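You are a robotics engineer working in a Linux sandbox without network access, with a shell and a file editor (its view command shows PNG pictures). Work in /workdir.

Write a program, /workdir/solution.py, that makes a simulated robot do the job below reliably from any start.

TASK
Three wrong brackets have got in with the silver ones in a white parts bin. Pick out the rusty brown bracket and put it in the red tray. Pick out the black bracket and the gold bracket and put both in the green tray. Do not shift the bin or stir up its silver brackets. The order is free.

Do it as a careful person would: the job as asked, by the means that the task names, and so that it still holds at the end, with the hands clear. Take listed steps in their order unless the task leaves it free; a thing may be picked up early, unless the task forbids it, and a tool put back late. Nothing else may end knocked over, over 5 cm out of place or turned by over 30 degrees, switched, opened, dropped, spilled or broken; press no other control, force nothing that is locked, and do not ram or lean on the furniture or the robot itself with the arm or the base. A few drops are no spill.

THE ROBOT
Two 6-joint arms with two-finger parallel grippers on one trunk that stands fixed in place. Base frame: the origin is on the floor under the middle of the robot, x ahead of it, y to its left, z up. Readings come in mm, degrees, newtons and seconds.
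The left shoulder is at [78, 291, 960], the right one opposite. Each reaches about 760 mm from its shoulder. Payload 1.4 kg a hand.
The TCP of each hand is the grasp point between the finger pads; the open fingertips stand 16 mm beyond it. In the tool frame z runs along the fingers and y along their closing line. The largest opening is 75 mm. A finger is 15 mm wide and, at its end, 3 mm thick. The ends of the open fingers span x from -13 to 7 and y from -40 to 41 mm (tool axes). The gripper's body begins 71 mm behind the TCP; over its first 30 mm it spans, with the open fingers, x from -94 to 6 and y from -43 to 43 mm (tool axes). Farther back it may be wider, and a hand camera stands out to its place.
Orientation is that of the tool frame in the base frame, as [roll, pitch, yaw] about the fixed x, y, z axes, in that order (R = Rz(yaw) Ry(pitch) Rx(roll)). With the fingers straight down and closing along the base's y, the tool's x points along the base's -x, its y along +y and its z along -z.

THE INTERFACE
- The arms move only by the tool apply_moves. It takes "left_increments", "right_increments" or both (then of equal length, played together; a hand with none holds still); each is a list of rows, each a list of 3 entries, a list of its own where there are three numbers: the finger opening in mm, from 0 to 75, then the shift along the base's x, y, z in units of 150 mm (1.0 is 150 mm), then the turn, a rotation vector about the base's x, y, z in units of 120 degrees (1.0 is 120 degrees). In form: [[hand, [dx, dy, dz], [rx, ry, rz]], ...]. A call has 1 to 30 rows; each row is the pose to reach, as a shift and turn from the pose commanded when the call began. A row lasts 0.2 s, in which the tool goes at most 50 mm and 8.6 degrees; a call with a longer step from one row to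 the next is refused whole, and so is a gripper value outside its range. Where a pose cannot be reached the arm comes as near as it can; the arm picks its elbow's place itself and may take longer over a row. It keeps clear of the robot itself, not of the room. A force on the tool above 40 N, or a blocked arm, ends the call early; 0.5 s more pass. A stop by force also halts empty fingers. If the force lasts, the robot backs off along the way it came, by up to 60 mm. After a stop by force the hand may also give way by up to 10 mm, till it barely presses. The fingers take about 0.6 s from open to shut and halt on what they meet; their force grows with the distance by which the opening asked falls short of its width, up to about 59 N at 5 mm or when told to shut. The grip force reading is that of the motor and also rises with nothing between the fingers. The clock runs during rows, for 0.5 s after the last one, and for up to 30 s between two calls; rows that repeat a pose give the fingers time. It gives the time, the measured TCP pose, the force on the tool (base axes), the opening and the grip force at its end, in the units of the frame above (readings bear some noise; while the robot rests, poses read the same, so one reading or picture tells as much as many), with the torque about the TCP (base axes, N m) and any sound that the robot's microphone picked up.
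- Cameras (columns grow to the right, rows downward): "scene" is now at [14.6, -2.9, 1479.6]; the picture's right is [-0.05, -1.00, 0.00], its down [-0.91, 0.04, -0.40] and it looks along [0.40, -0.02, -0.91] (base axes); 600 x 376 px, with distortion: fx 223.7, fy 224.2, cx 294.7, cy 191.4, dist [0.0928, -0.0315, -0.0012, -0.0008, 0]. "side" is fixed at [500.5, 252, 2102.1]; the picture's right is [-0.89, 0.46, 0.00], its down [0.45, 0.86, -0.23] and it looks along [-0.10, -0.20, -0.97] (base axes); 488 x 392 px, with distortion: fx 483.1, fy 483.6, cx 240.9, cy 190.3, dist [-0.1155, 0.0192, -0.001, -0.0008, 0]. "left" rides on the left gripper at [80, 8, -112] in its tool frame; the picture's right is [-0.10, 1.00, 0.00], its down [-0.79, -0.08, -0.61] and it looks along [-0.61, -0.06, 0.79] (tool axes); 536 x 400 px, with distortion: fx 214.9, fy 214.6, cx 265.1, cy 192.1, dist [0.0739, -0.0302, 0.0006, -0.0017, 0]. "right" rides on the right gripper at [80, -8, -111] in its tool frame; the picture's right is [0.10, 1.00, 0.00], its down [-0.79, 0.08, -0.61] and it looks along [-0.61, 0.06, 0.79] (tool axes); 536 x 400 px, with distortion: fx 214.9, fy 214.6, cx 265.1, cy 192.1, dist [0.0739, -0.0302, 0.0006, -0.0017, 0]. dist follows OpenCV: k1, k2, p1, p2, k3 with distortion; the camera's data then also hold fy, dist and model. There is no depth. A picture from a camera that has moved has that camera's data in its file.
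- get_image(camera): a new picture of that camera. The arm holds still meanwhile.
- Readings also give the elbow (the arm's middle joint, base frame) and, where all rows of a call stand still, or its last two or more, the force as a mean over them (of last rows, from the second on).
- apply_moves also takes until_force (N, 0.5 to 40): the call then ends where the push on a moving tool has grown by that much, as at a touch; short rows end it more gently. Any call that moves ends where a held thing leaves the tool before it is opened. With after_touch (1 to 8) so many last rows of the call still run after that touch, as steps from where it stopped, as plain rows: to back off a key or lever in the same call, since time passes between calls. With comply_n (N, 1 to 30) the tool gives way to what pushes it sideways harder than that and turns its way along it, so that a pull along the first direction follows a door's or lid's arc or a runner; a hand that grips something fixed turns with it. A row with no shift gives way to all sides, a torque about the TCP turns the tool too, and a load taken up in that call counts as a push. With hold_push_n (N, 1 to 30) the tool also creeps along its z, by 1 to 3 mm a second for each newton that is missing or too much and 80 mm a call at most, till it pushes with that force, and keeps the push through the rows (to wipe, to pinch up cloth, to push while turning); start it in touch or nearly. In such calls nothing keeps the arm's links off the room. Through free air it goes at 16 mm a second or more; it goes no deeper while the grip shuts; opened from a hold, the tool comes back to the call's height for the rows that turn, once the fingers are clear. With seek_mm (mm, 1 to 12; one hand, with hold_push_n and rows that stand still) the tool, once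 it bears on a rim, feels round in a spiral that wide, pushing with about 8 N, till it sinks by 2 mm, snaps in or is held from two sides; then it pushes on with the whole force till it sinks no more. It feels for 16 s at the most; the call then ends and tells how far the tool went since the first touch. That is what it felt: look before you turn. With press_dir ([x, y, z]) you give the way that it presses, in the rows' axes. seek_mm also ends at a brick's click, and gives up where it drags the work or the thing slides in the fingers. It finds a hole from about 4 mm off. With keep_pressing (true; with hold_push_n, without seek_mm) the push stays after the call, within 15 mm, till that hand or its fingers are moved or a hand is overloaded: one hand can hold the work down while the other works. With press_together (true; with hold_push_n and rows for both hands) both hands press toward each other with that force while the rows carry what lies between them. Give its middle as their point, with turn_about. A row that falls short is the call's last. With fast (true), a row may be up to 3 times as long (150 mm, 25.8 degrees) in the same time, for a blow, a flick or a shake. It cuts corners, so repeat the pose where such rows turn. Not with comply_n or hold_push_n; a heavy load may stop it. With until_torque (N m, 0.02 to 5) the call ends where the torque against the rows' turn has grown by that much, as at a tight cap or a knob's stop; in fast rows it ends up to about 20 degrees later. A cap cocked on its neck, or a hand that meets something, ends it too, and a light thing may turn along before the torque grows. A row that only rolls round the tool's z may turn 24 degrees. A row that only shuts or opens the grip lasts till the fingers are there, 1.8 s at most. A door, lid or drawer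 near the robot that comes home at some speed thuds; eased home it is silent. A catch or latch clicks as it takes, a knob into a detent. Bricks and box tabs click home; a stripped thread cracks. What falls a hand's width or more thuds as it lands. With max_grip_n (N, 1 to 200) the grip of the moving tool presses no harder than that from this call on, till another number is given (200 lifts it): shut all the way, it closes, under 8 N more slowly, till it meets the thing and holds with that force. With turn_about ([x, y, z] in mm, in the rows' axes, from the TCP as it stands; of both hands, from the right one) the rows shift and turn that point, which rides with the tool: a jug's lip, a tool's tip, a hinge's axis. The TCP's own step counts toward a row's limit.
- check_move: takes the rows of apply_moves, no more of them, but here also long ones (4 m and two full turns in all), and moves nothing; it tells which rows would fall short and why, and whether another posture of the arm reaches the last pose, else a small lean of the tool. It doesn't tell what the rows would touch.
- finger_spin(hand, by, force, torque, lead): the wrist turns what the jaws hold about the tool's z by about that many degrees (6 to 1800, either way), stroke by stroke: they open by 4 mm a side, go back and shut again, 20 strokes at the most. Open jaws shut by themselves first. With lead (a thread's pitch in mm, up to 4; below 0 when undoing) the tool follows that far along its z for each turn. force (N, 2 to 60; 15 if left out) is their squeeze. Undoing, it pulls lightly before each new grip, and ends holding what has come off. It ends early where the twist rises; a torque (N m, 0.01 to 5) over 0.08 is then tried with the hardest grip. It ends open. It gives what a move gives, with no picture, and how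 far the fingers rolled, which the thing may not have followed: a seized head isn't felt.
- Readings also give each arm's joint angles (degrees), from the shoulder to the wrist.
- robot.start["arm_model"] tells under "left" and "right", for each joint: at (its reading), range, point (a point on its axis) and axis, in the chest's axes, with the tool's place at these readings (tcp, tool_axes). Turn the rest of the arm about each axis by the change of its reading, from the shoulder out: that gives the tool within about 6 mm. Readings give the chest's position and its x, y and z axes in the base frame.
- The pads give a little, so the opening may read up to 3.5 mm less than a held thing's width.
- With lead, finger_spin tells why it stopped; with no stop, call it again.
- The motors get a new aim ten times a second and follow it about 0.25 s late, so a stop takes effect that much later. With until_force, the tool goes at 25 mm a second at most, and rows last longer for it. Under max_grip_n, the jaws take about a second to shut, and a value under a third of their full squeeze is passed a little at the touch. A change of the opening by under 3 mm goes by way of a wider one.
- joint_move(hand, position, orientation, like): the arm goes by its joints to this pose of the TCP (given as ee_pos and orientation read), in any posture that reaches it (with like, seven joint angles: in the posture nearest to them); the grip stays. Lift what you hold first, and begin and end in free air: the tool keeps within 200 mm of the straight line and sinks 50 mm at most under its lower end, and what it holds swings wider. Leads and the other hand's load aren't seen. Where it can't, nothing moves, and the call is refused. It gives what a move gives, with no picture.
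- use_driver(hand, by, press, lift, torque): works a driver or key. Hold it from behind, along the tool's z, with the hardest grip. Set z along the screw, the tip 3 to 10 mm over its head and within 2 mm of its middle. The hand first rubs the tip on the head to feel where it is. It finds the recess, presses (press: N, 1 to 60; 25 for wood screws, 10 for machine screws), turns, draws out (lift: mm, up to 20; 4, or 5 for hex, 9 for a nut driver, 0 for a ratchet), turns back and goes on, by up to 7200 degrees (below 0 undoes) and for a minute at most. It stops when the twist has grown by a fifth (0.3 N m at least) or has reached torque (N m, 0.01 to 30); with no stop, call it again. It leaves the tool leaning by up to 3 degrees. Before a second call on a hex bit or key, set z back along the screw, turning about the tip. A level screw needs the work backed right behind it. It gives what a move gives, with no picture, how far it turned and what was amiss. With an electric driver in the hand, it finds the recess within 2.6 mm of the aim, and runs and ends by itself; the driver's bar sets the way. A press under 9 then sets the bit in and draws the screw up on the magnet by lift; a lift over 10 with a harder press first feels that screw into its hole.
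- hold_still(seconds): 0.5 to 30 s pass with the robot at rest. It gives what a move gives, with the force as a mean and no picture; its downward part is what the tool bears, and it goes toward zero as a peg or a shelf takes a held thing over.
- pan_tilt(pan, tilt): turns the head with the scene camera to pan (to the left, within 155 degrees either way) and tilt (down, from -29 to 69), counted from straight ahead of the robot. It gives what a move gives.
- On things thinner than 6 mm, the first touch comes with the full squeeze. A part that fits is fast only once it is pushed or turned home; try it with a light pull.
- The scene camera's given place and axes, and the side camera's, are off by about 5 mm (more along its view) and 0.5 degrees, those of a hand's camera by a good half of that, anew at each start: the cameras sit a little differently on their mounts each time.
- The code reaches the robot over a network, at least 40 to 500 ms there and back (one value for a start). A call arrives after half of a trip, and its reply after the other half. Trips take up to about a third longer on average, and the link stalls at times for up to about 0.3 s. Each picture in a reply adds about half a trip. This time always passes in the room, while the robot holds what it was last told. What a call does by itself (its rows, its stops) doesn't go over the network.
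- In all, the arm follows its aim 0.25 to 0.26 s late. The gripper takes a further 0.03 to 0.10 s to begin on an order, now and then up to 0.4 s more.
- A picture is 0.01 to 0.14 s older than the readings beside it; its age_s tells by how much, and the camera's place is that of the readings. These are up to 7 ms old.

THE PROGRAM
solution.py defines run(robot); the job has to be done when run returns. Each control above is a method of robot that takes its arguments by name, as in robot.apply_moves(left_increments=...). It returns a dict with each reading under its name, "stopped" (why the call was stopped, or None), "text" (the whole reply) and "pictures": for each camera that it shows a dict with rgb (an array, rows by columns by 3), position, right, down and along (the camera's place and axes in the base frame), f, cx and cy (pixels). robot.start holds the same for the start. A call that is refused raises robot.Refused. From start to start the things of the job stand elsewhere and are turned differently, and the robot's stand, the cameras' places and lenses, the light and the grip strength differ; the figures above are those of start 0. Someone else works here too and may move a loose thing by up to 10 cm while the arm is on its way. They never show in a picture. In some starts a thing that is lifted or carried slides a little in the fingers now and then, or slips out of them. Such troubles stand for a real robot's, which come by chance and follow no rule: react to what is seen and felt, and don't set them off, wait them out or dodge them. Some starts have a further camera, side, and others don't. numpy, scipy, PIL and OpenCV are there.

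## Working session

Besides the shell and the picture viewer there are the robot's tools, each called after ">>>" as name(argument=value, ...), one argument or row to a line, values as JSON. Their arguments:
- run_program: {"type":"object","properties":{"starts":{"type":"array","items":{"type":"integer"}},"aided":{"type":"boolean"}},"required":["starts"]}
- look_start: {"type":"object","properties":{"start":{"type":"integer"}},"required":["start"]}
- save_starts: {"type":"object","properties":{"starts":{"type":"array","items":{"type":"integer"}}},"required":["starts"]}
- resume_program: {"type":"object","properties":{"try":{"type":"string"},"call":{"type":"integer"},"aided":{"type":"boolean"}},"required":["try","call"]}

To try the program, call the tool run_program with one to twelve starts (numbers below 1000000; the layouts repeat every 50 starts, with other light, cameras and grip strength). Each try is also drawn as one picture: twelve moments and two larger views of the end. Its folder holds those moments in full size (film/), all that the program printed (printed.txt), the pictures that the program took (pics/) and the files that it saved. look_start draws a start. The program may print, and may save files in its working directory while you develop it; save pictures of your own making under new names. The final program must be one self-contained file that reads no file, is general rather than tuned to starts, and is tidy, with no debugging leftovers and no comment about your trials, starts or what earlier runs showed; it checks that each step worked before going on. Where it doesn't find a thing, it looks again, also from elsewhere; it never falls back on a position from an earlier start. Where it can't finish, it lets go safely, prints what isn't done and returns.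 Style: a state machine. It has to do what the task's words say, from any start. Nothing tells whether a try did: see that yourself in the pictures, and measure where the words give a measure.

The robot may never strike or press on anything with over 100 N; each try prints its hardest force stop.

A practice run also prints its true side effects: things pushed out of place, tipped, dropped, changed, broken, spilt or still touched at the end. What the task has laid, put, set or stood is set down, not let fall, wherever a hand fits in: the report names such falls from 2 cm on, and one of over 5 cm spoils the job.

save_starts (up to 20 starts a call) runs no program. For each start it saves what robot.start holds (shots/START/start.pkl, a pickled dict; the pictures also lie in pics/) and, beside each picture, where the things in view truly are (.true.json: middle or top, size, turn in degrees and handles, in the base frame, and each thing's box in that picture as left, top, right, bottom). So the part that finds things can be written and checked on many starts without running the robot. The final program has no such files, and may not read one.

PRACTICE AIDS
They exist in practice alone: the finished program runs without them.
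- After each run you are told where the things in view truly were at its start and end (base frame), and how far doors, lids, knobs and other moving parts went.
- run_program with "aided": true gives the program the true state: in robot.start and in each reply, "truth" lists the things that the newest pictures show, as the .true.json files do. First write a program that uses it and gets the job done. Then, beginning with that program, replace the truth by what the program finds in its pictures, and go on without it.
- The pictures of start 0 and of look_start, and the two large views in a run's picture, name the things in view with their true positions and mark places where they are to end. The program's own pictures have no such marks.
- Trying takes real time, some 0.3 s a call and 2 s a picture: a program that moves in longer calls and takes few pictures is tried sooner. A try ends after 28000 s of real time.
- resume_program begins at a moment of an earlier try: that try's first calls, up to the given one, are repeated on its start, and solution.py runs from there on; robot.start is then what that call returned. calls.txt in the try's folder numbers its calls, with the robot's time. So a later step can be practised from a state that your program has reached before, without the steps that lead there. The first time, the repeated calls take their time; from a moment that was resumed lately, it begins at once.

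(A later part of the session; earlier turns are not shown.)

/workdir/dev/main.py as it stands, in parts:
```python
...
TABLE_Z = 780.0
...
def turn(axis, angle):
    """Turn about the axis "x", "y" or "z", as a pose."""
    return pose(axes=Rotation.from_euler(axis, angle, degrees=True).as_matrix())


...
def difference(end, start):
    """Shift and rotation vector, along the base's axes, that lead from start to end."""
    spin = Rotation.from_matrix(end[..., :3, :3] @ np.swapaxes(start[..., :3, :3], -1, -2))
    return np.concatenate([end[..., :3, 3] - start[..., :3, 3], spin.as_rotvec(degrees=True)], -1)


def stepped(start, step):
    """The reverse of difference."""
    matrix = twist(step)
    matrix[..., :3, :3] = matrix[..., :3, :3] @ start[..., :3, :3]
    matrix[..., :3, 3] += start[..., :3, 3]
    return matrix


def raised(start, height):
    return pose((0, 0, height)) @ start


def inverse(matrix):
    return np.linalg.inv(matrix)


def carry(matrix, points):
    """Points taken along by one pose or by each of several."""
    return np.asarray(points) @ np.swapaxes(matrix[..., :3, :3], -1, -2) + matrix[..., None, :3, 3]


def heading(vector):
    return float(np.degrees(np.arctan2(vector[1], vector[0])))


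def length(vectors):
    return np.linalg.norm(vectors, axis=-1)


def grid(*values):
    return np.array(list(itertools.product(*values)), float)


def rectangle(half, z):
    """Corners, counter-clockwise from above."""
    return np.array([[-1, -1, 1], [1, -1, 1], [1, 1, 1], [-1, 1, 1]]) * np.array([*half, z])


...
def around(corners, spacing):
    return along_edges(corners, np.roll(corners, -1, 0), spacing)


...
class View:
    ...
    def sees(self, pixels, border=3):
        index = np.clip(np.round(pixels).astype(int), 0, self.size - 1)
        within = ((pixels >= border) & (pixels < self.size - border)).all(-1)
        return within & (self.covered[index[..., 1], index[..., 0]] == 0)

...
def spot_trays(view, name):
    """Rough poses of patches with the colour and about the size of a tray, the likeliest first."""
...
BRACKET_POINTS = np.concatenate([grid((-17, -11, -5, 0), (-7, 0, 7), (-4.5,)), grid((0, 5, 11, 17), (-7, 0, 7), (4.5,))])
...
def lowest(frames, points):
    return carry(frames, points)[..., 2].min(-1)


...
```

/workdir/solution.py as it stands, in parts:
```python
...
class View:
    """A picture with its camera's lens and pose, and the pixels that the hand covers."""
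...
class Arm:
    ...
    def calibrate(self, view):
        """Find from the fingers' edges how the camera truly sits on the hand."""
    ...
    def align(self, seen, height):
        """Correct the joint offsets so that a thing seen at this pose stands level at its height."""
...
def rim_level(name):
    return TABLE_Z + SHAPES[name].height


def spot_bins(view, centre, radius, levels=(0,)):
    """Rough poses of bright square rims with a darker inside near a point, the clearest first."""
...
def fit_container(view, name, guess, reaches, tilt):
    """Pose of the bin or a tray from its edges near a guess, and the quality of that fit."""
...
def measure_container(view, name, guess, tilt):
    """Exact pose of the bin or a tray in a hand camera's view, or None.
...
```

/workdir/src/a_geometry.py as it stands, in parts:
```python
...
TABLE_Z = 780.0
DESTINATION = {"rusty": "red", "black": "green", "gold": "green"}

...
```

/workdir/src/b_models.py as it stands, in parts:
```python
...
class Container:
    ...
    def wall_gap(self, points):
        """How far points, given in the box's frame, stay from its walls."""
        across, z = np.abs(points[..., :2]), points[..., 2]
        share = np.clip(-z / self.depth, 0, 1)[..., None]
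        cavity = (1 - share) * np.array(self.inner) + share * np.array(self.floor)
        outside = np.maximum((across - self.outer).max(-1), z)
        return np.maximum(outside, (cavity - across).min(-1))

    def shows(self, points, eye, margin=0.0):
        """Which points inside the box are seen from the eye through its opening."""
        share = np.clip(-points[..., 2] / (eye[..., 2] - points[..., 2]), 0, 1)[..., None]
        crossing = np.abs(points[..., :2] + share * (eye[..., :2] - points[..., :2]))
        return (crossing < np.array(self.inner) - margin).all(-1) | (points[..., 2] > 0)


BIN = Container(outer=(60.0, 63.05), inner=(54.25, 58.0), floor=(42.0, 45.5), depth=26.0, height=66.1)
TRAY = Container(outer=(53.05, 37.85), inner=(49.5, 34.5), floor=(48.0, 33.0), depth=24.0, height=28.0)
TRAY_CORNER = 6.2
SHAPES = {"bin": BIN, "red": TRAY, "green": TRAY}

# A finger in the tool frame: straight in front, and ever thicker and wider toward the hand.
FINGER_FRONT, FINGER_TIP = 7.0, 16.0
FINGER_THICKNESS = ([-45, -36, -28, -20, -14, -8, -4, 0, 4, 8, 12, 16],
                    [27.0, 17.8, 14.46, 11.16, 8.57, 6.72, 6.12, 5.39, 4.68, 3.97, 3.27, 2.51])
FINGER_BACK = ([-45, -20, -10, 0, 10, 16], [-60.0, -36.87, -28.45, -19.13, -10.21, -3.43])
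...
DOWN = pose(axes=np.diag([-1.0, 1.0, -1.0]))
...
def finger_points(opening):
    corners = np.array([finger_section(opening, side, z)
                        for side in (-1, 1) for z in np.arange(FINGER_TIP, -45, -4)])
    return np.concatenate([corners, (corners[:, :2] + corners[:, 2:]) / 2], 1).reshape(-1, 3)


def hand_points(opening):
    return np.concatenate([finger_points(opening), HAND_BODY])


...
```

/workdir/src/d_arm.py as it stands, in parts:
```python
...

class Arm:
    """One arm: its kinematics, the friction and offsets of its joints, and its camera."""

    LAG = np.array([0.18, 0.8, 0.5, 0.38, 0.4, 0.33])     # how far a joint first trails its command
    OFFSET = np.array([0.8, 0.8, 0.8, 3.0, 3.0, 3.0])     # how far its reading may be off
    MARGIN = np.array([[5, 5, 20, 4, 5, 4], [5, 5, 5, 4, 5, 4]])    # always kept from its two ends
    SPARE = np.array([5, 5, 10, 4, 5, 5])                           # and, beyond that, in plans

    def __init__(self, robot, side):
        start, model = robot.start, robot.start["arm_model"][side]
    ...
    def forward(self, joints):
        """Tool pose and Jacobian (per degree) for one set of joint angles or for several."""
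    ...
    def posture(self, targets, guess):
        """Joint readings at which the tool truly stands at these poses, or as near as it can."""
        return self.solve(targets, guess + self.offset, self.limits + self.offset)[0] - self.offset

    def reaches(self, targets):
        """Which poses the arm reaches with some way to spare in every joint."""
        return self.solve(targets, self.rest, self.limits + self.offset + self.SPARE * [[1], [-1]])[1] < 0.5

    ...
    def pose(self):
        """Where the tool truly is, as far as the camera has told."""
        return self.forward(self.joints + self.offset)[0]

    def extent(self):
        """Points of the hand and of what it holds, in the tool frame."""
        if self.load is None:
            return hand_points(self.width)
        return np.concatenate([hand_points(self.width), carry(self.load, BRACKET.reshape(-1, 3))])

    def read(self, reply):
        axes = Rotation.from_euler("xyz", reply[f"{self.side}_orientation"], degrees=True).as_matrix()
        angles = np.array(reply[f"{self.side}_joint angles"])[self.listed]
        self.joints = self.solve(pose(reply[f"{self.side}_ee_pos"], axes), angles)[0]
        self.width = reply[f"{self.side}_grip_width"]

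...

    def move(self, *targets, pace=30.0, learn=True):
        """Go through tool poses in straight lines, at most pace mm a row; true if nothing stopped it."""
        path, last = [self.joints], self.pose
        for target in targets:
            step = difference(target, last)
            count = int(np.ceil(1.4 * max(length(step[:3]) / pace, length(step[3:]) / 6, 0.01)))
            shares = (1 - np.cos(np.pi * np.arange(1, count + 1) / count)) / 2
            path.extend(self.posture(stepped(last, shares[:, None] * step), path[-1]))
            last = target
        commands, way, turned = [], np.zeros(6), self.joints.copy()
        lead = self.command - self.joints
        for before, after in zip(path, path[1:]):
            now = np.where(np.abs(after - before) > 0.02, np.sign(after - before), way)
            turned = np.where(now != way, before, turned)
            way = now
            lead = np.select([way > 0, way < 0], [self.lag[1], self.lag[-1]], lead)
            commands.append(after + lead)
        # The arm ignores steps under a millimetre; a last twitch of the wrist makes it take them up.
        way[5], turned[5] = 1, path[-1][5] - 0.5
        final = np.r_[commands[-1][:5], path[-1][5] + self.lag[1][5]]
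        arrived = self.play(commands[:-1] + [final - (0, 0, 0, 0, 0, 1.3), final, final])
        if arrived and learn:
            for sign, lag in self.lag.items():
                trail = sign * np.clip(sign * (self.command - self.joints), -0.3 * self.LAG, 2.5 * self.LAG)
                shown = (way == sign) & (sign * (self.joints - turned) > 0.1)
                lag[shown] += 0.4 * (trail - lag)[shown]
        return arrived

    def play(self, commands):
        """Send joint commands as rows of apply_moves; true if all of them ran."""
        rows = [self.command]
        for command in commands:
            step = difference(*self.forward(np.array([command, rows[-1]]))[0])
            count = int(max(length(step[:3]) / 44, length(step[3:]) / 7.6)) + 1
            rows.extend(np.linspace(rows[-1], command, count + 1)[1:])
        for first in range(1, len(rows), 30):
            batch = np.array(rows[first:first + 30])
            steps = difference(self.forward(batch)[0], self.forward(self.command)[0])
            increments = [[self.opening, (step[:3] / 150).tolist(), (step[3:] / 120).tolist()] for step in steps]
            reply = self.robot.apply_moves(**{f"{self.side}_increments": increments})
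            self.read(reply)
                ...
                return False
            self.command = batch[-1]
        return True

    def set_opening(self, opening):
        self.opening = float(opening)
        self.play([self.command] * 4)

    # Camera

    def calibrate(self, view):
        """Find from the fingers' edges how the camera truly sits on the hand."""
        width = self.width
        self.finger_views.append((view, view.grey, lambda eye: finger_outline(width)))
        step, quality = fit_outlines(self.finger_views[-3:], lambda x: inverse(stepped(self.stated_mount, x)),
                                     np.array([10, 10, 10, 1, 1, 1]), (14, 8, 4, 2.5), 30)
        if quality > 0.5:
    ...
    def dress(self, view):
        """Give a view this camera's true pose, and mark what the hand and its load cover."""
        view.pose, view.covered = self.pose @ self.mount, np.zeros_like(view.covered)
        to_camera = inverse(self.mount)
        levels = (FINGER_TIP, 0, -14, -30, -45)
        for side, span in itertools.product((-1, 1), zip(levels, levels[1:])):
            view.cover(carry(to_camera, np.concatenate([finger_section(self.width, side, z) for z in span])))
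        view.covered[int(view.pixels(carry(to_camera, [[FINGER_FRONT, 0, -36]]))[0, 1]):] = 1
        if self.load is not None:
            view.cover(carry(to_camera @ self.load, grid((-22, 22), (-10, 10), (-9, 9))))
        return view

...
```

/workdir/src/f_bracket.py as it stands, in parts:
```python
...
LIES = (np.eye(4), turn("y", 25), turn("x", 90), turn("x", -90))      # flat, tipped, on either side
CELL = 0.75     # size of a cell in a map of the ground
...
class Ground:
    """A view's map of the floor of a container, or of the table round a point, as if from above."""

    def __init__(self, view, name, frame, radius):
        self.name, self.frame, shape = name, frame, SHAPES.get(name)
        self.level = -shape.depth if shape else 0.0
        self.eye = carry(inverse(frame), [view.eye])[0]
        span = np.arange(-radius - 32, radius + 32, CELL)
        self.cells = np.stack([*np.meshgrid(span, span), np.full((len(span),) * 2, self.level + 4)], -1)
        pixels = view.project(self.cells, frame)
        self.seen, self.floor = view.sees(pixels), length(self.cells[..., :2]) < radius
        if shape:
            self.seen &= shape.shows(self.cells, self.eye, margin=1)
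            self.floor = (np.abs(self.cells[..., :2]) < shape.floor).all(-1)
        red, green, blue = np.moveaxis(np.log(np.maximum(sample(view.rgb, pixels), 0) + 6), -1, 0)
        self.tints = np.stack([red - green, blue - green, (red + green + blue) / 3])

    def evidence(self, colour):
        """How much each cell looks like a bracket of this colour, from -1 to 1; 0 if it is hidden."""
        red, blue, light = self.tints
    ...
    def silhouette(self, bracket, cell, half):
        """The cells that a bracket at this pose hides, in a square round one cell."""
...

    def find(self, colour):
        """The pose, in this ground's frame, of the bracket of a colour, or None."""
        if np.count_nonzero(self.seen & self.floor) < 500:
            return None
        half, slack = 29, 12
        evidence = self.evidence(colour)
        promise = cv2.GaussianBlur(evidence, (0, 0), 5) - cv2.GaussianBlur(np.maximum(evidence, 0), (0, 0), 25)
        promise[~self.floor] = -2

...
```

```bash
cd /workdir; python - <<'E'
p='src/d_arm.py'; s=open(p).read()
s=s.replace('''class Arm:
    """One arm''','''class Slipped(Exception):
    """The held bracket has left the fingers."""


class Blocked(Exception):
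    """A move has ended early."""


class Arm:
    """One arm''')
old=s[s.index("    def move(self, *targets"):s.index("    # Camera")]
new='''    def move(self, *targets, pace=30.0, learn=True):
        """Go through tool poses in straight lines, at most pace mm a row."""
        path, last = [self.joints], self.pose
        for target in targets:
            step = difference(target, last)
            count = int(np.ceil(1.4 * max(length(step[:3]) / pace, length(step[3:]) / 6, 0.01)))
            for share in (1 - np.cos(np.pi * np.arange(1, count + 1) / count)) / 2:
                path.append(self.posture(stepped(last, share * step), path[-1]))
            last = target
        commands, way, turned = [], np.zeros(6), self.joints.copy()
        lead = self.command - self.joints
        for before, after in zip(path, path[1:]):
            now = np.where(np.abs(after - before) > 0.02, np.sign(after - before), way)
            turned = np.where(now != way, before, turned)
            way = now
            lead = np.select([way > 0, way < 0], [self.lag[1], self.lag[-1]], lead)
            commands.append(after + lead)
        # The arm ignores steps under a millimetre; a last twitch of the wrist makes it take them up.
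        way[5], turned[5] = 1, path[-1][5] - 0.5
        final = np.r_[commands[-1][:5], path[-1][5] + self.lag[1][5]]
        self.play(commands[:-1] + [final - (0, 0, 0, 0, 0, 1.3), final, final])
        if learn:
            for sign, lag in self.lag.items():
                trail = sign * np.clip(sign * (self.command - self.joints), -0.3 * self.LAG, 2.5 * self.LAG)
                shown = (way == sign) & (sign * (self.joints - turned) > 0.1)
                lag[shown] += 0.4 * (trail - lag)[shown]

    def play(self, commands):
        """Send joint commands as rows of apply_moves."""
        rows = [self.command]
        for command in commands:
            step = difference(*self.forward(np.array([command, rows[-1]]))[0])
            count = int(max(length(step[:3]) / 44, length(step[3:]) / 7.6)) + 1
            rows.extend(np.linspace(rows[-1], command, count + 1)[1:])
        for first in range(1, len(rows), 30):
            batch = np.array(rows[first:first + 30])
            steps = difference(self.forward(batch)[0], self.forward(self.command)[0])
            increments = [[self.opening, (step[:3] / 150).tolist(), (step[3:] / 120).tolist()] for step in steps]
            reply = self.robot.apply_moves(**{f"{self.side}_increments": increments})
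            self.read(reply)
            short = reply["stopped"] or any("out of reach" in key for key in reply)
            self.command = self.joints.copy() if short else batch[-1]
            if self.load is not None and self.width < 4:
                raise Slipped
            if short:
                raise Blocked

    def set_opening(self, opening):
        if opening != self.opening:
            self.opening = float(opening)
            self.play([self.command] * 4)

'''
s=s.replace(old,new)
old=s[s.index("        view.pose, view.covered = self.pose @ self.mount"):s.index("        to_camera = inverse(self.mount)")]
open(p,'w').write(s)

p='src/b_models.py'; s=open(p).read()
s=s.replace('''        return (crossing < np.array(self.inner) - margin).all(-1) | (points[..., 2] > 0)
''','''        return (crossing < np.array(self.inner) - margin).all(-1) | (points[..., 2] > 0)

    def hides(self, points, eye):
        """Which points on the table round the box it hides from the eye."""
        hidden = False
        for z in np.linspace(-self.height, 0, 6):
            share = np.clip((z - points[..., 2]) / (eye[..., 2] - points[..., 2]), 0, 1)[..., None]
            crossing = np.abs(points[..., :2] + share * (eye[..., :2] - points[..., :2]))
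            hidden = hidden | (crossing < np.add(self.outer, 2)).all(-1)
        return hidden
''')
s=s.replace('''SHAPES = {"bin": BIN, "red": TRAY, "green": TRAY}
''','''SHAPES = {"bin": BIN, "red": TRAY, "green": TRAY}
PLATE = np.array([160.0, 435.0, 859.0])      # front, side and top of the plate that carries the arms
''')
open(p,'w').write(s)
E
cat > src/g_plan.py <<'E'
# ------------------------------------------------------------------------------------ planning

CLEAR_Z = TABLE_Z + BIN.height + 24     # hands travel and look from above this level


def clearances(tools, points, places):
    """How near the points of each tool pose come to a wall of the bin or a tray, or to the robot's plate."""
    gaps = [SHAPES[name].wall_gap(carry(inverse(frame) @ tools, points)) for name, frame in places.items()]
    return np.min(gaps + [(np.abs(carry(tools, points)) - PLATE).max(-1) - 10], (0, 2))


def plan_look(arm, name, frame, distances, earlier, places):
    """A tool pose from which the hand camera best shows a container or a patch of table, or None.

    Earlier camera places are shunned, so that a second look is a different one.
    """
    shape, middle, bearing = SHAPES.get(name), frame[:3, 3], arm.bearing(frame[:3, 3])
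    tools = []
    for lean, spin in grid(range(-10, 41, 10), range(-75, 76, 15)):
        camera = turn("z", bearing) @ turn("y", -lean) @ turn("z", spin) @ DOWN @ arm.mount
        for distance, above in grid(distances, np.radians((12, 19, 26))):
            aside = pose((0, distance * np.sin(above), -distance * np.cos(above)))
            tools.append(pose(middle, camera[:3, :3]) @ aside @ inverse(arm.mount))
    tools = np.array(tools)
    tools = tools[lowest(tools, arm.extent()) > CLEAR_Z]
    tools = tools[arm.reaches(tools)] if len(tools) else tools
    if not len(tools):
        return None
    cameras, lens = tools @ arm.mount, arm.dress(arm.lens)
    eyes = cameras[:, None, :3, 3]
    patch = grid(np.linspace(-1, 1, 7), np.linspace(-1, 1, 7), (1,))
    floor = carry(frame, patch * ((*shape.floor, 4 - shape.depth) if shape else (60, 60, 4)))
    edges = carry(frame, around(rectangle(shape.outer if shape else (70, 70), 0), 12)[0])

    def shown(points):
        crossing = points + (eyes - points) * ((PLATE[2] - points[:, 2]) / (eyes[..., 2] - points[:, 2]))[..., None]
        pixels = lens.pixels(carry(inverse(cameras), points))
        return lens.sees(pixels) & (np.abs(crossing[..., :2]) > PLATE[:2] + 10).any(-1)

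    visible = shown(floor)
    for other, place in places.items():
        local = carry(inverse(place), floor), carry(inverse(place), eyes)
        visible &= shape.shows(*local) if other == name else ~SHAPES[other].hides(*local)
    pixels, rays = lens.pixels(carry(inverse(cameras), edges)), eyes[:, 0] - middle
    framed = ((pixels > 35) & (pixels < lens.size - 35)).all(-1)
    swing = (np.degrees(np.arctan2(tools[:, 1, 1], tools[:, 0, 1])) - 90 - bearing + 180) % 360 - 180
    merit = visible.mean(1) + 2 * framed.mean(1) + 0.5 * shown(edges).mean(1)
    merit += 0.3 * rays[:, 2] / length(rays) - length(rays) / 1000 - np.abs(swing) / 700
    for eye in earlier:
        merit -= 0.5 * np.clip(1 - length(eyes[:, 0] - eye) / 90, 0, 1)
    return tools[merit.argmax()]


@dataclass
class Grip:
    """How to take a bracket: the tool's pose in its frame, the fingers' opening and the width they close on."""
    relative: np.ndarray
    opening: float
    width: float


def plan_grip(arm, bracket, places, others, openings):
    """The best grip at a bracket's web that this arm reaches and that clears walls and other brackets, or None."""
    upright = abs(bracket[2, 2]) > abs(bracket[2, 1])
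    across, width = (bracket[:3, 1], 14.0) if upright else (bracket[:3, 2], 9.0)
    bottom = lowest(bracket, BRACKET_POINTS)
    tip = np.array([(FINGER_FRONT + FINGER_BACK[1][-1]) / 2, 0, FINGER_TIP])
    grips, tools, merits = [], [], []
    for opening in openings:
        fingers, hand = finger_points(opening), hand_points(opening)
        for flip, tilt, roll in grid((-90, 90), range(-10, 46, 5), (0, -8, 8, -16, 16)):
            axes = turn("z", heading(across) + flip) @ turn("x", roll) @ turn("y", -tilt) @ DOWN
            for along in (2, -1, 5) if upright else (0,):
                spot = carry(bracket, [[along, 0, 0]])[0] - axes[:3, :3] @ tip
                tool = pose((*spot[:2], bottom + 1.8 - lowest(axes, fingers)), axes[:3, :3])
                gap = clearances(tool[None], hand, places)[0]
                if len(others):
                    gap = min(gap, length(carry(tool, fingers[fingers[:, 2] > 2])[:, None] - others).min() - 1)
                if gap >= 0:
                    cost = abs(tilt - 20) / 10 + abs(roll) / 2.5 + abs(along - 2) / 3 + (openings[0] - opening) / 4
                    grips.append(Grip(inverse(bracket) @ tool, opening, width))
                    tools.append(tool)
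                    merits.append(2 * min(gap, 3) - cost)
    best = best_reached(arm, np.array(tools), np.array(merits))
    return None if best is None else grips[best]


def plan_release(arm, grip, bracket, name, places, others, spots):
    """Tool pose, in the tray's frame, that sets the held bracket down at one of these spots, or None.

    The bracket's pose is the one it was picked up in: it is set down as nearly so as the arm can.
    """
    tray, load = places[name], inverse(grip.relative)
    held = pose(axes=(bracket @ grip.relative)[:3, :3])
    held = turn("z", 90 - heading(held[:3, 1])) @ held
    points = np.concatenate([hand_points(grip.opening), carry(load, BRACKET_POINTS)])
    tools, costs = [], []
    for spot in carry(tray, grid(spots, (0,), (-TRAY.depth,))):
        for yaw, lean in grid(range(-75, 76, 15), range(-20, 31, 5)):
            tool = turn("z", arm.bearing(spot) + yaw) @ turn("y", -lean) @ held
            position = spot - (tool @ load)[:3, 3]
            tools.append(pose((*position[:2], spot[2] + 3 - lowest(tool, points)), tool[:3, :3]))
            costs.append(abs(yaw) / 30 + abs(lean) / 3)
    tools = np.array(tools)
    gaps = clearances(tools, points, places)
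    if len(others):
        low = points[points[:, 2] > -5]
        gaps = np.minimum(gaps, length(carry(tools, low)[:, :, None] - others).min((1, 2)) + 1)
    best = best_reached(arm, tools, np.where(gaps > 2, np.minimum(gaps, 9) - costs, -np.inf))
    return None if best is None else inverse(tray) @ tools[best]


def best_reached(arm, tools, merits):
    """Index of the best tool pose that the arm can come down to, or None."""
    if len(tools):
        merits = np.where(arm.reaches(tools) & arm.reaches(raised(tools, 35)), merits, -np.inf)
        if merits.max() > -np.inf:
            return merits.argmax()
    return None


E
cat view/t19.txt
```

```text
(no output)
```

```bash
cd /workdir; python - <<'E'
p='src/f_bracket.py'; s=open(p).read()
s=s.replace('''    def __init__(self, view, name, frame, radius):
        self.name, self.frame, shape = name, frame, SHAPES.get(name)
        self.level = -shape.depth if shape else 0.0
''','''    def __init__(self, view, name, frame, places):
        self.name, shape = name, SHAPES.get(name)
        self.level, radius = (-shape.depth, 50) if shape else (0.0, 95)
''')
s=s.replace('''            self.floor = (np.abs(self.cells[..., :2]) < shape.floor).all(-1)
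''','''            self.floor = (np.abs(self.cells[..., :2]) < shape.floor).all(-1)
        else:
            for other, place in places.items():
                self.seen &= ~SHAPES[other].hides(carry(inverse(place) @ frame, self.cells),
                                                  carry(inverse(place), [view.eye])[0])
''')
old=s[s.index("    def find(self, colour):"):]
new='''    def matches(self, colour):
        """The patches most like a bracket of this colour: their weight, how well they fit, and the pose."""
        half, slack = 29, 12
        evidence = self.evidence(colour)
        promise = cv2.GaussianBlur(evidence, (0, 0), 5) - cv2.GaussianBlur(np.maximum(evidence, 0), (0, 0), 25)
        promise[~(self.floor & self.seen)] = -2

        def match(cell, lie, yaw):
            bracket = turn("z", yaw) @ lie
            bracket = pose((*self.cells[cell][:2], self.level - lowest(bracket, BRACKET_POINTS))) @ bracket
            mask = self.silhouette(bracket, cell, half)
            window = evidence[tuple(slice(i - half - slack, i + half + slack + 1) for i in cell)]
            _, total, _, (column, row) = cv2.minMaxLoc(cv2.matchTemplate(window, mask, cv2.TM_CCORR))
            inside = np.maximum(window[row:row + len(mask), column:column + len(mask)], 0)
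            border = cv2.dilate(mask, np.ones((13, 13))) - cv2.dilate(mask, np.ones((5, 5)))
            fit = total / mask.sum() - (inside * border).sum() / border.sum()
            shift = pose(((column - slack) * CELL, (row - slack) * CELL, 0))
            return total * (1 if lie is LIES[0] else 0.96), fit, shift @ bracket

        for _ in range(3):
            cell = np.unravel_index(promise.argmax(), promise.shape)
            if promise[cell] < -0.3:
                return
            promise[length(self.cells - self.cells[cell]) < 16] = -2
            rough = sorted(itertools.product(LIES, range(0, 360, 12)), key=lambda guess: -match(cell, *guess)[0])
            yield max((match(cell, lie, yaw + step) for lie, yaw in rough[:4] for step in range(-6, 7, 2)),
                      key=lambda found: found[0])

    def find(self, colour):
        """The pose, in this ground's frame, of the bracket of a colour, or None."""
        if np.count_nonzero(self.seen & self.floor) < 500:
            return None
        needed = 0.55 if (self.name, colour) == ("table", "black") else 0.25     # much on the table is black
        found = [match for match in self.matches(colour) if match[1] > needed]
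        return max(found, key=lambda match: match[0])[2] if found else None


'''
s=s.replace(old,new)
open(p,'w').write(s)
E
cat > src/h_job.py <<'E'
# ------------------------------------------------------------------------------------- the job

NEAR, FAR = (130, 150, 175, 200, 230), (260, 300)      # distances from which a hand camera looks
OVER, HOVER = 34.0, 11.0      # stops above a grip: over the walls, and with the fingertips over the bracket
ATTEMPTS = 7


@dataclass
class Bracket:
    """What is known of one of the wrong brackets."""
    colour: str
    tray: str
    ground: str = "bin"             # what it was last known to be in or on
    pose: np.ndarray = None         # in the frame of that ground
    laid: bool = False              # set down in its tray, or past being taken up there again
    checked: bool = False           # seen in its tray since anything was last moved
    attempts: int = 0
    failed_arm: Arm = None


class Job:
    """The state machine: each state is a method that returns the next one, or None at the end."""

    def __init__(self, robot):
        self.robot = robot
        self.arms = [Arm(robot, side) for side in ("left", "right")]
        self.arm = None                     # the arm at work; the other one is parked
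        self.front = robot.start["head pan, tilt"][0]       # direction of the work from the robot
        self.places = {}                    # poses of the bin and the trays
        self.measured = set()               # those of them that the arm at work has measured
        self.mistaken = []                  # points where a container was sought in vain
        self.brackets = [Bracket(colour, tray) for colour, tray in DESTINATION.items()]
        self.bracket = self.grip = self.release = None      # the work in hand
        self.surveys = self.blocks = 0

    def run(self):
        state = self.survey
        while state is not None:
            try:
                state = state()
            except Slipped:
                state = self.recover
            except (Blocked, self.robot.Refused):
                self.blocks += 1
                state = self.back_off if self.blocks < 10 else None
        self.arm and self.arm.load is not None and self.let_go()
        for bracket in self.brackets:
            if not bracket.checked:
                print(f"Not done: the {bracket.colour} bracket was not seen in the {bracket.tray} tray.")

    # States

    def survey(self):
        """Find roughly where the bin and the trays stand."""
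        self.surveys += 1
        for view in self.overviews():
            for name in [name for name in SHAPES if name not in self.places]:
                spotted = spot_bins(view, self.spot(0, 0), 350) if name == "bin" else spot_trays(view, name)
                for frame in reversed(spotted):
                    if all(length(frame[:3, 3] - point) > 30 for point in self.mistaken):
                        self.places[name] = frame
            if "bin" in self.places:
                self.front = heading(self.places["bin"][:3, 3])
            if len(self.places) == len(SHAPES):
                return self.choose
        self.mistaken.clear()
        return self.choose

    def choose(self):
        """Take on the next bracket, with the arm that is best placed for it."""
        if len(self.places) < len(SHAPES) and self.surveys < 4:
            return self.survey
        waiting = [bracket for bracket in self.brackets if not bracket.checked and bracket.attempts < ATTEMPTS
                   and {"bin", bracket.tray} <= self.places.keys()]
        if not waiting:
            return self.finish
        self.bracket = bracket = min(waiting, key=lambda bracket: (bracket.laid, bracket.tray not in self.measured
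                                                                   and bracket.laid))
        bracket.attempts += 1
        ends = np.array([self.whereabouts(bracket)[:2, 3], self.places[bracket.tray][:2, 3]])
        self.use(min(self.arms, key=lambda arm: (arm is bracket.failed_arm, length(ends - arm.points[0, :2]).max())))
        return self.scout

    def scout(self):
        """Let the arm's own camera measure the bin, and the tray that is to take the bracket."""
        self.rise()
        self.arm.set_opening(23)
        if not self.arm.aligned and not self.visit("bin", FAR):
            return self.choose
        if self.bracket.tray not in self.measured and not self.bracket.laid and not self.visit(self.bracket.tray):
            return self.choose
        return self.locate

    def locate(self):
        """Look for the bracket where it was last known to be, then ever farther from there."""
        bracket = self.bracket
        for name, frame in self.hiding_places():
            for view in self.views(name, frame):
                if bracket in self.spot_brackets(view, name, frame):
                    return self.choose if bracket.checked else self.approach
        bracket.failed_arm, bracket.attempts = self.arm, bracket.attempts + 2
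        return self.choose

    def approach(self):
        """Bring the open fingers over the bracket, and see that it still lies as planned."""
        arm, bracket = self.arm, self.bracket
        walled = bracket.ground in SHAPES
        for _ in range(4):
            planned = self.whereabouts(bracket)
            self.grip = plan_grip(arm, planned, self.places, self.neighbours(), (23, 19) if walled else (31, 23, 19))
            if self.grip is None:
                bracket.laid = bracket.ground == bracket.tray
                bracket.failed_arm = arm
                break
            arm.set_opening(self.grip.opening)
            self.travel(raised(planned @ self.grip.relative, OVER))
            view, before = arm.look(), bracket.pose
            if not self.measure(view, bracket.ground):
                break
            if length(self.whereabouts(bracket)[:3, 3] - planned[:3, 3]) > 10:
                continue
            self.spot_brackets(view, bracket.ground, pose((*planned[:2, 3], TABLE_Z)))
            # From this low a wall may hide one end of the bracket.
            change = inverse(before) @ bracket.pose
            if abs(change[0, 3]) < (10 if walled else 3) and length(change[1:3, 3]) < 2.5 and abs(change[0, 0]) > 0.88:
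                bracket.pose = before if walled else bracket.pose
                return self.grasp
        return self.choose

    def grasp(self):
        """Lower the fingers round the bracket and close them."""
        arm, bracket, grip = self.arm, self.bracket, self.grip
        goal = bracket.pose @ grip.relative
        if not (self.steer(bracket.ground, goal, HOVER, (3, 1.4, 4)) and self.steer(bracket.ground, goal, 0, (4, 2.5, 2))):
            return self.choose
        arm.set_opening(0)
        if not grip.width - 5.5 < arm.width < grip.width + 3:
            arm.set_opening(grip.opening)
            return self.choose
        arm.load = inverse(grip.relative)
        for each in self.brackets:
            each.checked = False
        return self.deliver

    def deliver(self):
        """Carry the bracket to just above a free spot in its tray."""
        bracket, trusted = self.bracket, False
        sharing = sum(other.tray == bracket.tray for other in self.brackets) > 1
        for _ in range(3):
            tray = self.places[bracket.tray]
            self.release = plan_release(self.arm, self.grip, self.whereabouts(bracket), bracket.tray, self.places,
                                        self.neighbours(), (-26, -21, 21, 26) if sharing else (0,))
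            if self.release is None:
                bracket.failed_arm = self.arm
                break
            self.travel(raised(tray @ self.release, OVER))
            if self.steer(bracket.tray, self.release, OVER, (3, 3, 5)) or trusted:
                return self.set_down
            if not self.visit(bracket.tray, FAR):
                break
            trusted = length(self.places[bracket.tray][:3, 3] - tray[:3, 3]) < 10
        return self.put_back

    def set_down(self):
        """Lower the bracket to the tray's floor and let it go."""
        arm, bracket = self.arm, self.bracket
        tray = self.places[bracket.tray]
        arm.move(tray @ self.release, pace=8, learn=False)
        if self.measure(arm.look(), bracket.tray) and length(self.places[bracket.tray][:2, 3] - tray[:2, 3]) > 12:
            return self.deliver
        bracket.ground, bracket.pose, bracket.laid = bracket.tray, self.release @ arm.load, True
        self.let_go()
        return self.locate

    def put_back(self):
        """Lay the bracket down where it was taken from."""
        bracket = self.bracket
        goal = bracket.pose @ self.grip.relative
        self.travel(raised(self.frame(bracket.ground) @ goal, OVER))
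        self.steer(bracket.ground, goal, OVER, (3, 2, 5))
        self.arm.move(raised(self.frame(bracket.ground) @ goal, 2), pace=8, learn=False)
        self.let_go()
        return self.choose

    def recover(self):
        """Note where the bracket slipped out of the fingers, so that the search begins there."""
        self.bracket.ground, self.bracket.pose = "table", self.arm.pose @ self.arm.load
        self.let_go()
        return self.choose

    def back_off(self):
        """Lift the hand clear after a move was stopped."""
        if self.arm is None:
            return self.choose
        self.rise()
        return self.choose if self.arm.load is None else self.deliver if self.blocks % 2 else self.put_back

    def finish(self):
        self.use(None)

    # What is where

    def frame(self, ground):
        return self.places[ground] if ground in SHAPES else np.eye(4)

    def whereabouts(self, bracket):
        return self.frame(bracket.ground) @ (np.eye(4) if bracket.pose is None else bracket.pose)

    def neighbours(self):
        """Points of the other brackets, as far as they have been seen."""
        known = [other for other in self.brackets if other is not self.bracket and other.pose is not None
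                 and other.ground in (*self.places, "table")]
        return np.reshape([carry(self.whereabouts(other), BRACKET_POINTS) for other in known], (-1, 3))

    def spot(self, ahead, aside):
        """A point of the table, counted from where the bin may be expected."""
        return carry(turn("z", self.front), [[450 + ahead, aside, TABLE_Z]])[0]

    def hiding_places(self):
        """The containers and some patches of table, in order of distance from where the bracket last was."""
        last = pose((*self.whereabouts(self.bracket)[:2, 3], TABLE_Z))
        places = [(length(frame[:2, 3] - last[:2, 3]) - 60, name, frame) for name, frame in self.places.items()]
        places += [(0, "table", last)] + [(120, "table", last @ turn("z", yaw) @ pose((110, 0, 0)) @ turn("z", -yaw))
                                          for yaw in range(0, 360, 60)]
        return [(name, frame) for _, name, frame in sorted(places, key=lambda place: place[0])]

    def spot_brackets(self, view, name, patch):
        """Seek the bracket, and others believed to be there, in a view of a ground; gives those found."""
        frame = self.places.get(name, patch)
        ground, found = Ground(view, name, frame, self.places), []
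        for bracket in self.brackets:
            seen = ground.find(bracket.colour) if bracket is self.bracket or bracket.ground == name else None
            if seen is not None:
                bracket.ground, bracket.pose = name, inverse(self.frame(name)) @ frame @ seen
                bracket.laid = bracket.checked = bracket.laid and name == bracket.tray
                found.append(bracket)
        return found

    # Moves

    def use(self, chosen):
        """Set one arm to work, or none, and park the rest high and to their own sides."""
        if chosen is not self.arm:
            self.measured.clear()
        if self.arm is not None:
            self.rise()
        for arm in self.arms:
            bearing = arm.bearing(self.spot(0, 0)) + (50 if arm.side == "left" else -50)
            rest = pose((*arm.points[0, :2], TABLE_Z + 240)) @ turn("z", bearing) @ pose((220, 0, 0)) @ DOWN
            if arm is not chosen and length(arm.pose[:3, 3] - rest[:3, 3]) > 25:
                arm.move(rest)
        self.arm = chosen

    def rise(self):
        """Lift the hand straight up to the travel level."""
        missing = CLEAR_Z - lowest(self.arm.pose, self.arm.extent())
        if missing > 4:
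            self.arm.move(raised(self.arm.pose, missing), pace=15)

    def travel(self, target):
        """Go to a pose by way of the travel level."""
        self.rise()
        self.arm.move(raised(target, max(CLEAR_Z - lowest(target, self.arm.extent()), 0)), target)

    def steer(self, ground, goal, height, tolerance):
        """Bring the tool to a height over a goal, checking by camera; tolerance is along, across and up."""
        for _ in range(4):
            self.arm.move(raised(self.frame(ground) @ goal, height), pace=8)
            if ground in SHAPES and not self.measure(self.arm.look(), ground):
                return False
            error = difference(self.arm.pose, raised(self.frame(ground) @ goal, height))[:3]
            error = np.abs(error @ turn("z", heading(self.arm.pose[:3, 1]) - 90)[:3, :3])
            if (error < tolerance).all():
                return True
            if error.max() > 12:
                return False
        return False

    def let_go(self):
        self.arm.load = None
        self.arm.set_opening(self.grip.opening)

    # Looks

    def overviews(self):
        """Views of the whole work place: from the head, then from the hands."""
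        for pan in (0, 0, 45, -45):
            self.use(None)
            self.robot.pan_tilt(pan=self.front + pan, tilt=57.0)
            yield View(self.robot.get_image(camera="scene")["pictures"]["scene"])
        for ahead, aside in itertools.product((0, 130), (270, -270, 0)):
            spot = self.spot(ahead, aside)
            self.use(min(self.arms, key=lambda arm: length(spot[:2] - arm.points[0, :2])))
            view = self.look("table", pose(spot), FAR, ())
            if view is not None:
                yield view

    def look(self, name, frame, distances, earlier):
        """Take the hand camera over a container or a patch of table; gives its view, or None."""
        arm = self.arm
        target = plan_look(arm, name, frame, distances, earlier, self.places)
        if target is None:
            return None
        self.travel(target)
        view = arm.look()
        if arm.load is None and len(arm.finger_views) < 3:
            arm.calibrate(view)
        return arm.dress(view)

    def views(self, name, patch=None, distances=NEAR):
        """Views of a container, which is measured in each, or of a patch of table, from different sides."""
        eyes, shown = [], False
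        for attempt in range(3 if name in SHAPES else 1):
            frame = self.places.get(name, patch)
            view = self.look(name, frame, FAR if eyes and not shown else distances, eyes)
            if view is None:
                return
            eyes.append(view.eye)
            if self.measure(view, name):
                shown = True
                if length(self.places.get(name, patch)[:3, 3] - frame[:3, 3]) < 45:
                    yield view
        if not shown and self.arm.load is None:
            self.mistaken.append(self.places.pop(name)[:3, 3])

    def visit(self, name, distances=NEAR):
        return next(self.views(name, None, distances), None) is not None

    def measure(self, view, name):
        """Update a container's place, and the arm's offsets, from a hand camera's view."""
        if name in SHAPES:
            frame = measure_container(view, name, self.places[name], 1.0 if self.arm.aligned else 5.0)
            if frame is None:
                return False
            self.places[name] = self.arm.align(frame, rim_level(name))
            self.arm.dress(view)
            self.measured.add(name)
        return True


def run(robot):
    Job(robot).run()
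E
cat > src/z_dev.py <<'E'


# ================================================================= development harness
import pickle, traceback, time
np.set_printoptions(precision=1, suppress=True, linewidth=200, floatmode="fixed")
LOG, TRUTH, JOB = [], {}, []
OUT = open("trace.txt", "w")


def say(*a):
    print(*a, file=OUT, flush=True)


class Proxy:
    def __init__(self, robot):
        self.robot, self.start, self.Refused = robot, robot.start, robot.Refused
        LOG.append(dict(call="start", r=self.start)); self.note(self.start)

    def note(self, r):
        for t in r.get("truth") or []:
            if t["name"] != "steel bracket" and t["centre"][0] < 900: TRUTH[t["name"]] = t

    def __getattr__(self, name):
        def call(**kw):
            if FAULT: kw = FAULT(self, name, kw) or kw
            try:
                r = getattr(self.robot, name)(**kw)
            except self.Refused as e:
                say("  !! refused", name, e); print("refused", name, e); raise
            LOG.append(dict(call=name, kw=kw, r=r)); self.note(r)
            if r.get("stopped") or any("reach" in k for k in r):
                say("  !!", len(LOG) - 1, name, r.get("stopped"), [(k, r[k]) for k in r if "reach" in k], r["text"][:1200]); print("!!", len(LOG) - 1, str(r.get("stopped"))[:90])
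            for k in r:
                if "sound" in k: say("  sound", len(LOG) - 1, r[k])
            return r
        return call


STATES = []
def _wrap_state(name):
    f = getattr(Job, name)
    def g(self):
        clock = [e["r"]["clock"] for e in LOG if "clock" in e["r"]][-1]
        say(f"[{len(LOG)} t={clock}] {name} {self.bracket and self.bracket.colour} {self.arm and self.arm.side} w={self.arm and self.arm.width}")
        STATES.append(name)
        return f(self)
    setattr(Job, name, g)


for _n in ("survey", "choose", "scout", "locate", "approach", "grasp", "deliver", "set_down", "put_back", "recover", "back_off", "finish"):
    _wrap_state(_n)

_measure = Job.measure
def _m(self, view, name):
    before = self.places.get(name)
    ok = _measure(self, view, name)
    LOG[-1].setdefault("seen", []).append(dict(name=name if name in SHAPES else None, ok=ok, side=self.arm.side, view_pose=view.pose.copy(), frame=self.places.get(name), covered=np.packbits(view.covered),
        mount=self.arm.mount, tool=self.arm.pose, offset=self.arm.offset.copy(), width=self.arm.width, colour=self.bracket.colour, load=self.arm.load, truth=dict(TRUTH), places=dict(self.places), before=before))
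    if ok and before is not None:
        q = fit_container(view, name, self.places[name], 1, False)[1]
        LOG[-1]["seen"][-1]["q"] = q
        say(f"    {len(LOG)-1} {name} q={q:.2f} moved", difference(self.places[name], before)[[0, 1, 5]], "offset", self.arm.offset, "tool", self.arm.pose[:3, 3])
    elif not ok: say(f"    {len(LOG)-1} {name} NOT MEASURED")
    return ok
Job.measure = _m

_matches = Ground.matches
def _mt(self, colour):
    found = list(_matches(self, colour))
    say(f"      {colour} in {self.name}:", [(round(float(m[0])), round(float(m[1]), 2), m[2][:3, 3].round(1).tolist(), round(heading(m[2][:3, 0])), round(float(m[2][2, 2]), 1)) for m in found if m[1] > 0.05])
    LOG[-1].setdefault("found", []).append((colour, self.name, found))
    return found
Ground.matches = _mt

_ground = Ground.__init__
def _g(self, view, name, frame, places):
    LOG[-1]["ground"] = (name, frame, dict(places))
    _ground(self, view, name, frame, places)
Ground.__init__ = _g

_move = Arm.move
def _mv(self, *targets, **kw):
    _move(self, *targets, **kw)
    say(f"      {len(LOG)-1} move {self.side} to", targets[-1][:3, 3], "err", difference(self.pose, targets[-1]), "trail", (self.command - self.joints).round(2).tolist())
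Arm.move = _mv

_steer = Job.steer
def _st(self, ground, goal, height, tol):
    ok = _steer(self, ground, goal, height, tol)
    say("    steer", ground, height, ok, difference(self.arm.pose, raised(self.frame(ground) @ goal, height)))
    return ok
Job.steer = _st


def run(robot):
    try:
        job = Job(Proxy(robot)); JOB.append(job); job.run()
    except Exception:
        print(traceback.format_exc()[-900:]); say(traceback.format_exc())
    print(len(LOG), "calls;", {n: STATES.count(n) for n in ("survey", "approach", "grasp", "deliver", "put_back", "recover", "back_off") if STATES.count(n)})
    pickle.dump(LOG, open("log.pkl", "wb"))


FAULT = None
E
cat > build.sh <<'E'
#!/bin/bash
# build.sh dev [fault file] | final
cd /workdir
cat src/[a-y]_*.py > solution.py
if [ "$1" = dev ]; then cat src/z_dev.py $2 >> solution.py; fi
python -c "import ast;ast.parse(open('solution.py').read())" && wc -l solution.py
E
sed -i 's/DESTINATION = {"rusty": "red", "black": "green", "gold": "green"}/DESTINATION = {"rusty": "red", "gold": "green", "black": "green"}/' src/a_geometry.py
sed -i 's/^@dataclass$/@dataclass(eq=False)/' src/h_job.py
./build.sh dev; cat view/t19.txt
```

```text
1305 solution.py
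```

>>> run_program(
  starts=[2,28],
  aided=true,
)

```text
start 2: the program ran to its end; ended at 233 s after 90 calls; force stops 0; side effects: none; picture: runs/011_start2/film.png
truly, at the start (base frame, mm): black bracket middle [476.0, -30.0, 824.0], turned 0.0 degrees; pass tray middle [529.0, 153.0, 794.0], turned 12.0 degrees; yellow zinc bracket middle [476.0, -57.0, 824.0], turned 0.0 degrees; rusty bracket middle [476.0, -3.0, 824.0], turned 0.0 degrees; reject tray middle [491.0, -188.0, 794.0], turned 51.0 degrees; steel bracket middle [524.0, -69.0, 826.0], turned -13.0 degrees; steel bracket middle [523.0, -52.0, 829.0], turned 153.0 degrees; steel bracket middle [522.0, -49.0, 829.0], turned 153.0 degrees; steel bracket middle [517.0, -38.0, 824.0], turned 117.0 degrees; white parts bin middle [500.0, -30.0, 813.0], turned -90.0 degrees; steel bracket middle [525.0, -38.0, 827.0], turned 165.0 degrees; steel bracket middle [542.0, -47.0, 831.0], turned 85.0 degrees; steel bracket middle [535.0, -24.0, 826.0], turned -93.0 degrees; steel bracket middle [528.0, -9.0, 824.0], turned 177.0 degrees; steel bracket middle [524.0, 7.0, 824.0], turned -179.0 degrees
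truly, at the end (base frame, mm): black bracket middle [512.0, 148.0, 788.0], turned -4.0 degrees; pass tray middle [529.0, 153.0, 794.0], turned 12.0 degrees; yellow zinc bracket middle [555.0, 156.0, 788.0], turned -1.0 degrees; rusty bracket middle [495.0, -187.0, 788.0], turned 11.0 degrees; reject tray middle [491.0, -188.0, 794.0], turned 51.0 degrees; steel bracket middle [524.0, -69.0, 826.0], turned -13.0 degrees; steel bracket middle [523.0, -52.0, 829.0], turned 153.0 degrees; steel bracket middle [522.0, -49.0, 829.0], turned 153.0 degrees
91 calls; {'survey': 1, 'approach': 3, 'grasp': 3, 'deliver': 3}

start 28: the program ran to its end; ended at 307 s after 144 calls; force stops 0; side effects: none; picture: runs/011_start28/film.png
truly, at the start (base frame, mm): black bracket middle [287.0, 315.0, 824.0], turned 45.0 degrees; pass tray middle [136.0, 537.0, 794.0], turned -118.0 degrees; yellow zinc bracket middle [306.0, 296.0, 824.0], turned 45.0 degrees; rusty bracket middle [268.0, 334.0, 824.0], turned 45.0 degrees; reject tray middle [409.0, 93.0, 794.0], turned 132.0 degrees; steel bracket middle [334.0, 334.0, 829.0], turned -162.0 degrees; steel bracket middle [322.0, 339.0, 824.0], turned 162.0 degrees; steel bracket middle [336.0, 333.0, 829.0], turned -162.0 degrees; steel bracket middle [327.0, 345.0, 827.0], turned -150.0 degrees; steel bracket middle [295.0, 376.0, 824.0], turned -134.0 degrees; steel bracket middle [309.0, 366.0, 824.0], turned -138.0 degrees; steel bracket middle [324.0, 361.0, 826.0], turned -48.0 degrees; steel bracket middle [346.0, 350.0, 831.0], turned 130.0 degrees; steel bracket middle [349.0, 322.0, 826.0], turned 32.0 degrees; steel bracket middle [350.0, 325.0, 824.0], turned 34.0 degrees; white parts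 bin middle [304.0, 332.0, 813.0], turned -45.0 degrees
truly, at the end (base frame, mm): black bracket middle [193.0, 359.0, 784.0], turned -175.0 degrees; pass tray middle [136.0, 537.0, 794.0], turned -118.0 degrees; yellow zinc bracket middle [145.0, 556.0, 788.0], turned 151.0 degrees; rusty bracket middle [411.0, 92.0, 788.0], turned -28.0 degrees; reject tray middle [409.0, 93.0, 794.0], turned 132.0 degrees; steel bracket middle [295.0, 376.0, 824.0], turned -134.0 degrees; steel bracket middle [309.0, 366.0, 824.0], turned -138.0 degrees; steel bracket middle [325.0, 361.0, 826.0], turned -48.0 degrees; steel bracket middle [322.0, 339.0, 824.0], turned 163.0 degrees; steel bracket middle [327.0, 344.0, 827.0], turned -150.0 degrees; white parts bin middle [304.0, 332.0, 813.0], turned -45.0 degrees; steel bracket middle [334.0, 334.0, 829.0], turned -162.0 degrees; steel bracket middle [336.0, 333.0, 829.0], turned -162.0 degrees; steel bracket middle [346.0, 350.0, 831.0], turned 131.0 degrees; steel bracket middle [349.0, 322.0, 826.0], turned 32.0 degrees; steel bracket middle [246.0, 633.0, 784.0], turned 19.0 degrees
truly, parts that move: right cupboard left door turns from 0 (shut) to 100 (open) degrees: 0 at the start, 0 to 0 on the way, 0 at the end
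!! 70 None
!! 71 None
!! 88 None
!! 89 None
!! 106 None
!! 107 None
!! 124 None
!! 125 None
!! 142 None
!! 143 None
Not done: the rusty bracket was not seen in the red tray.
Not done: the gold bracket was not seen in the green tray.
Not done: the black bracket was not seen in the green tray.
145 calls; {'survey': 1, 'approach': 7, 'grasp': 7, 'deliver': 12, 'put_back': 4, 'back_off': 9}
```

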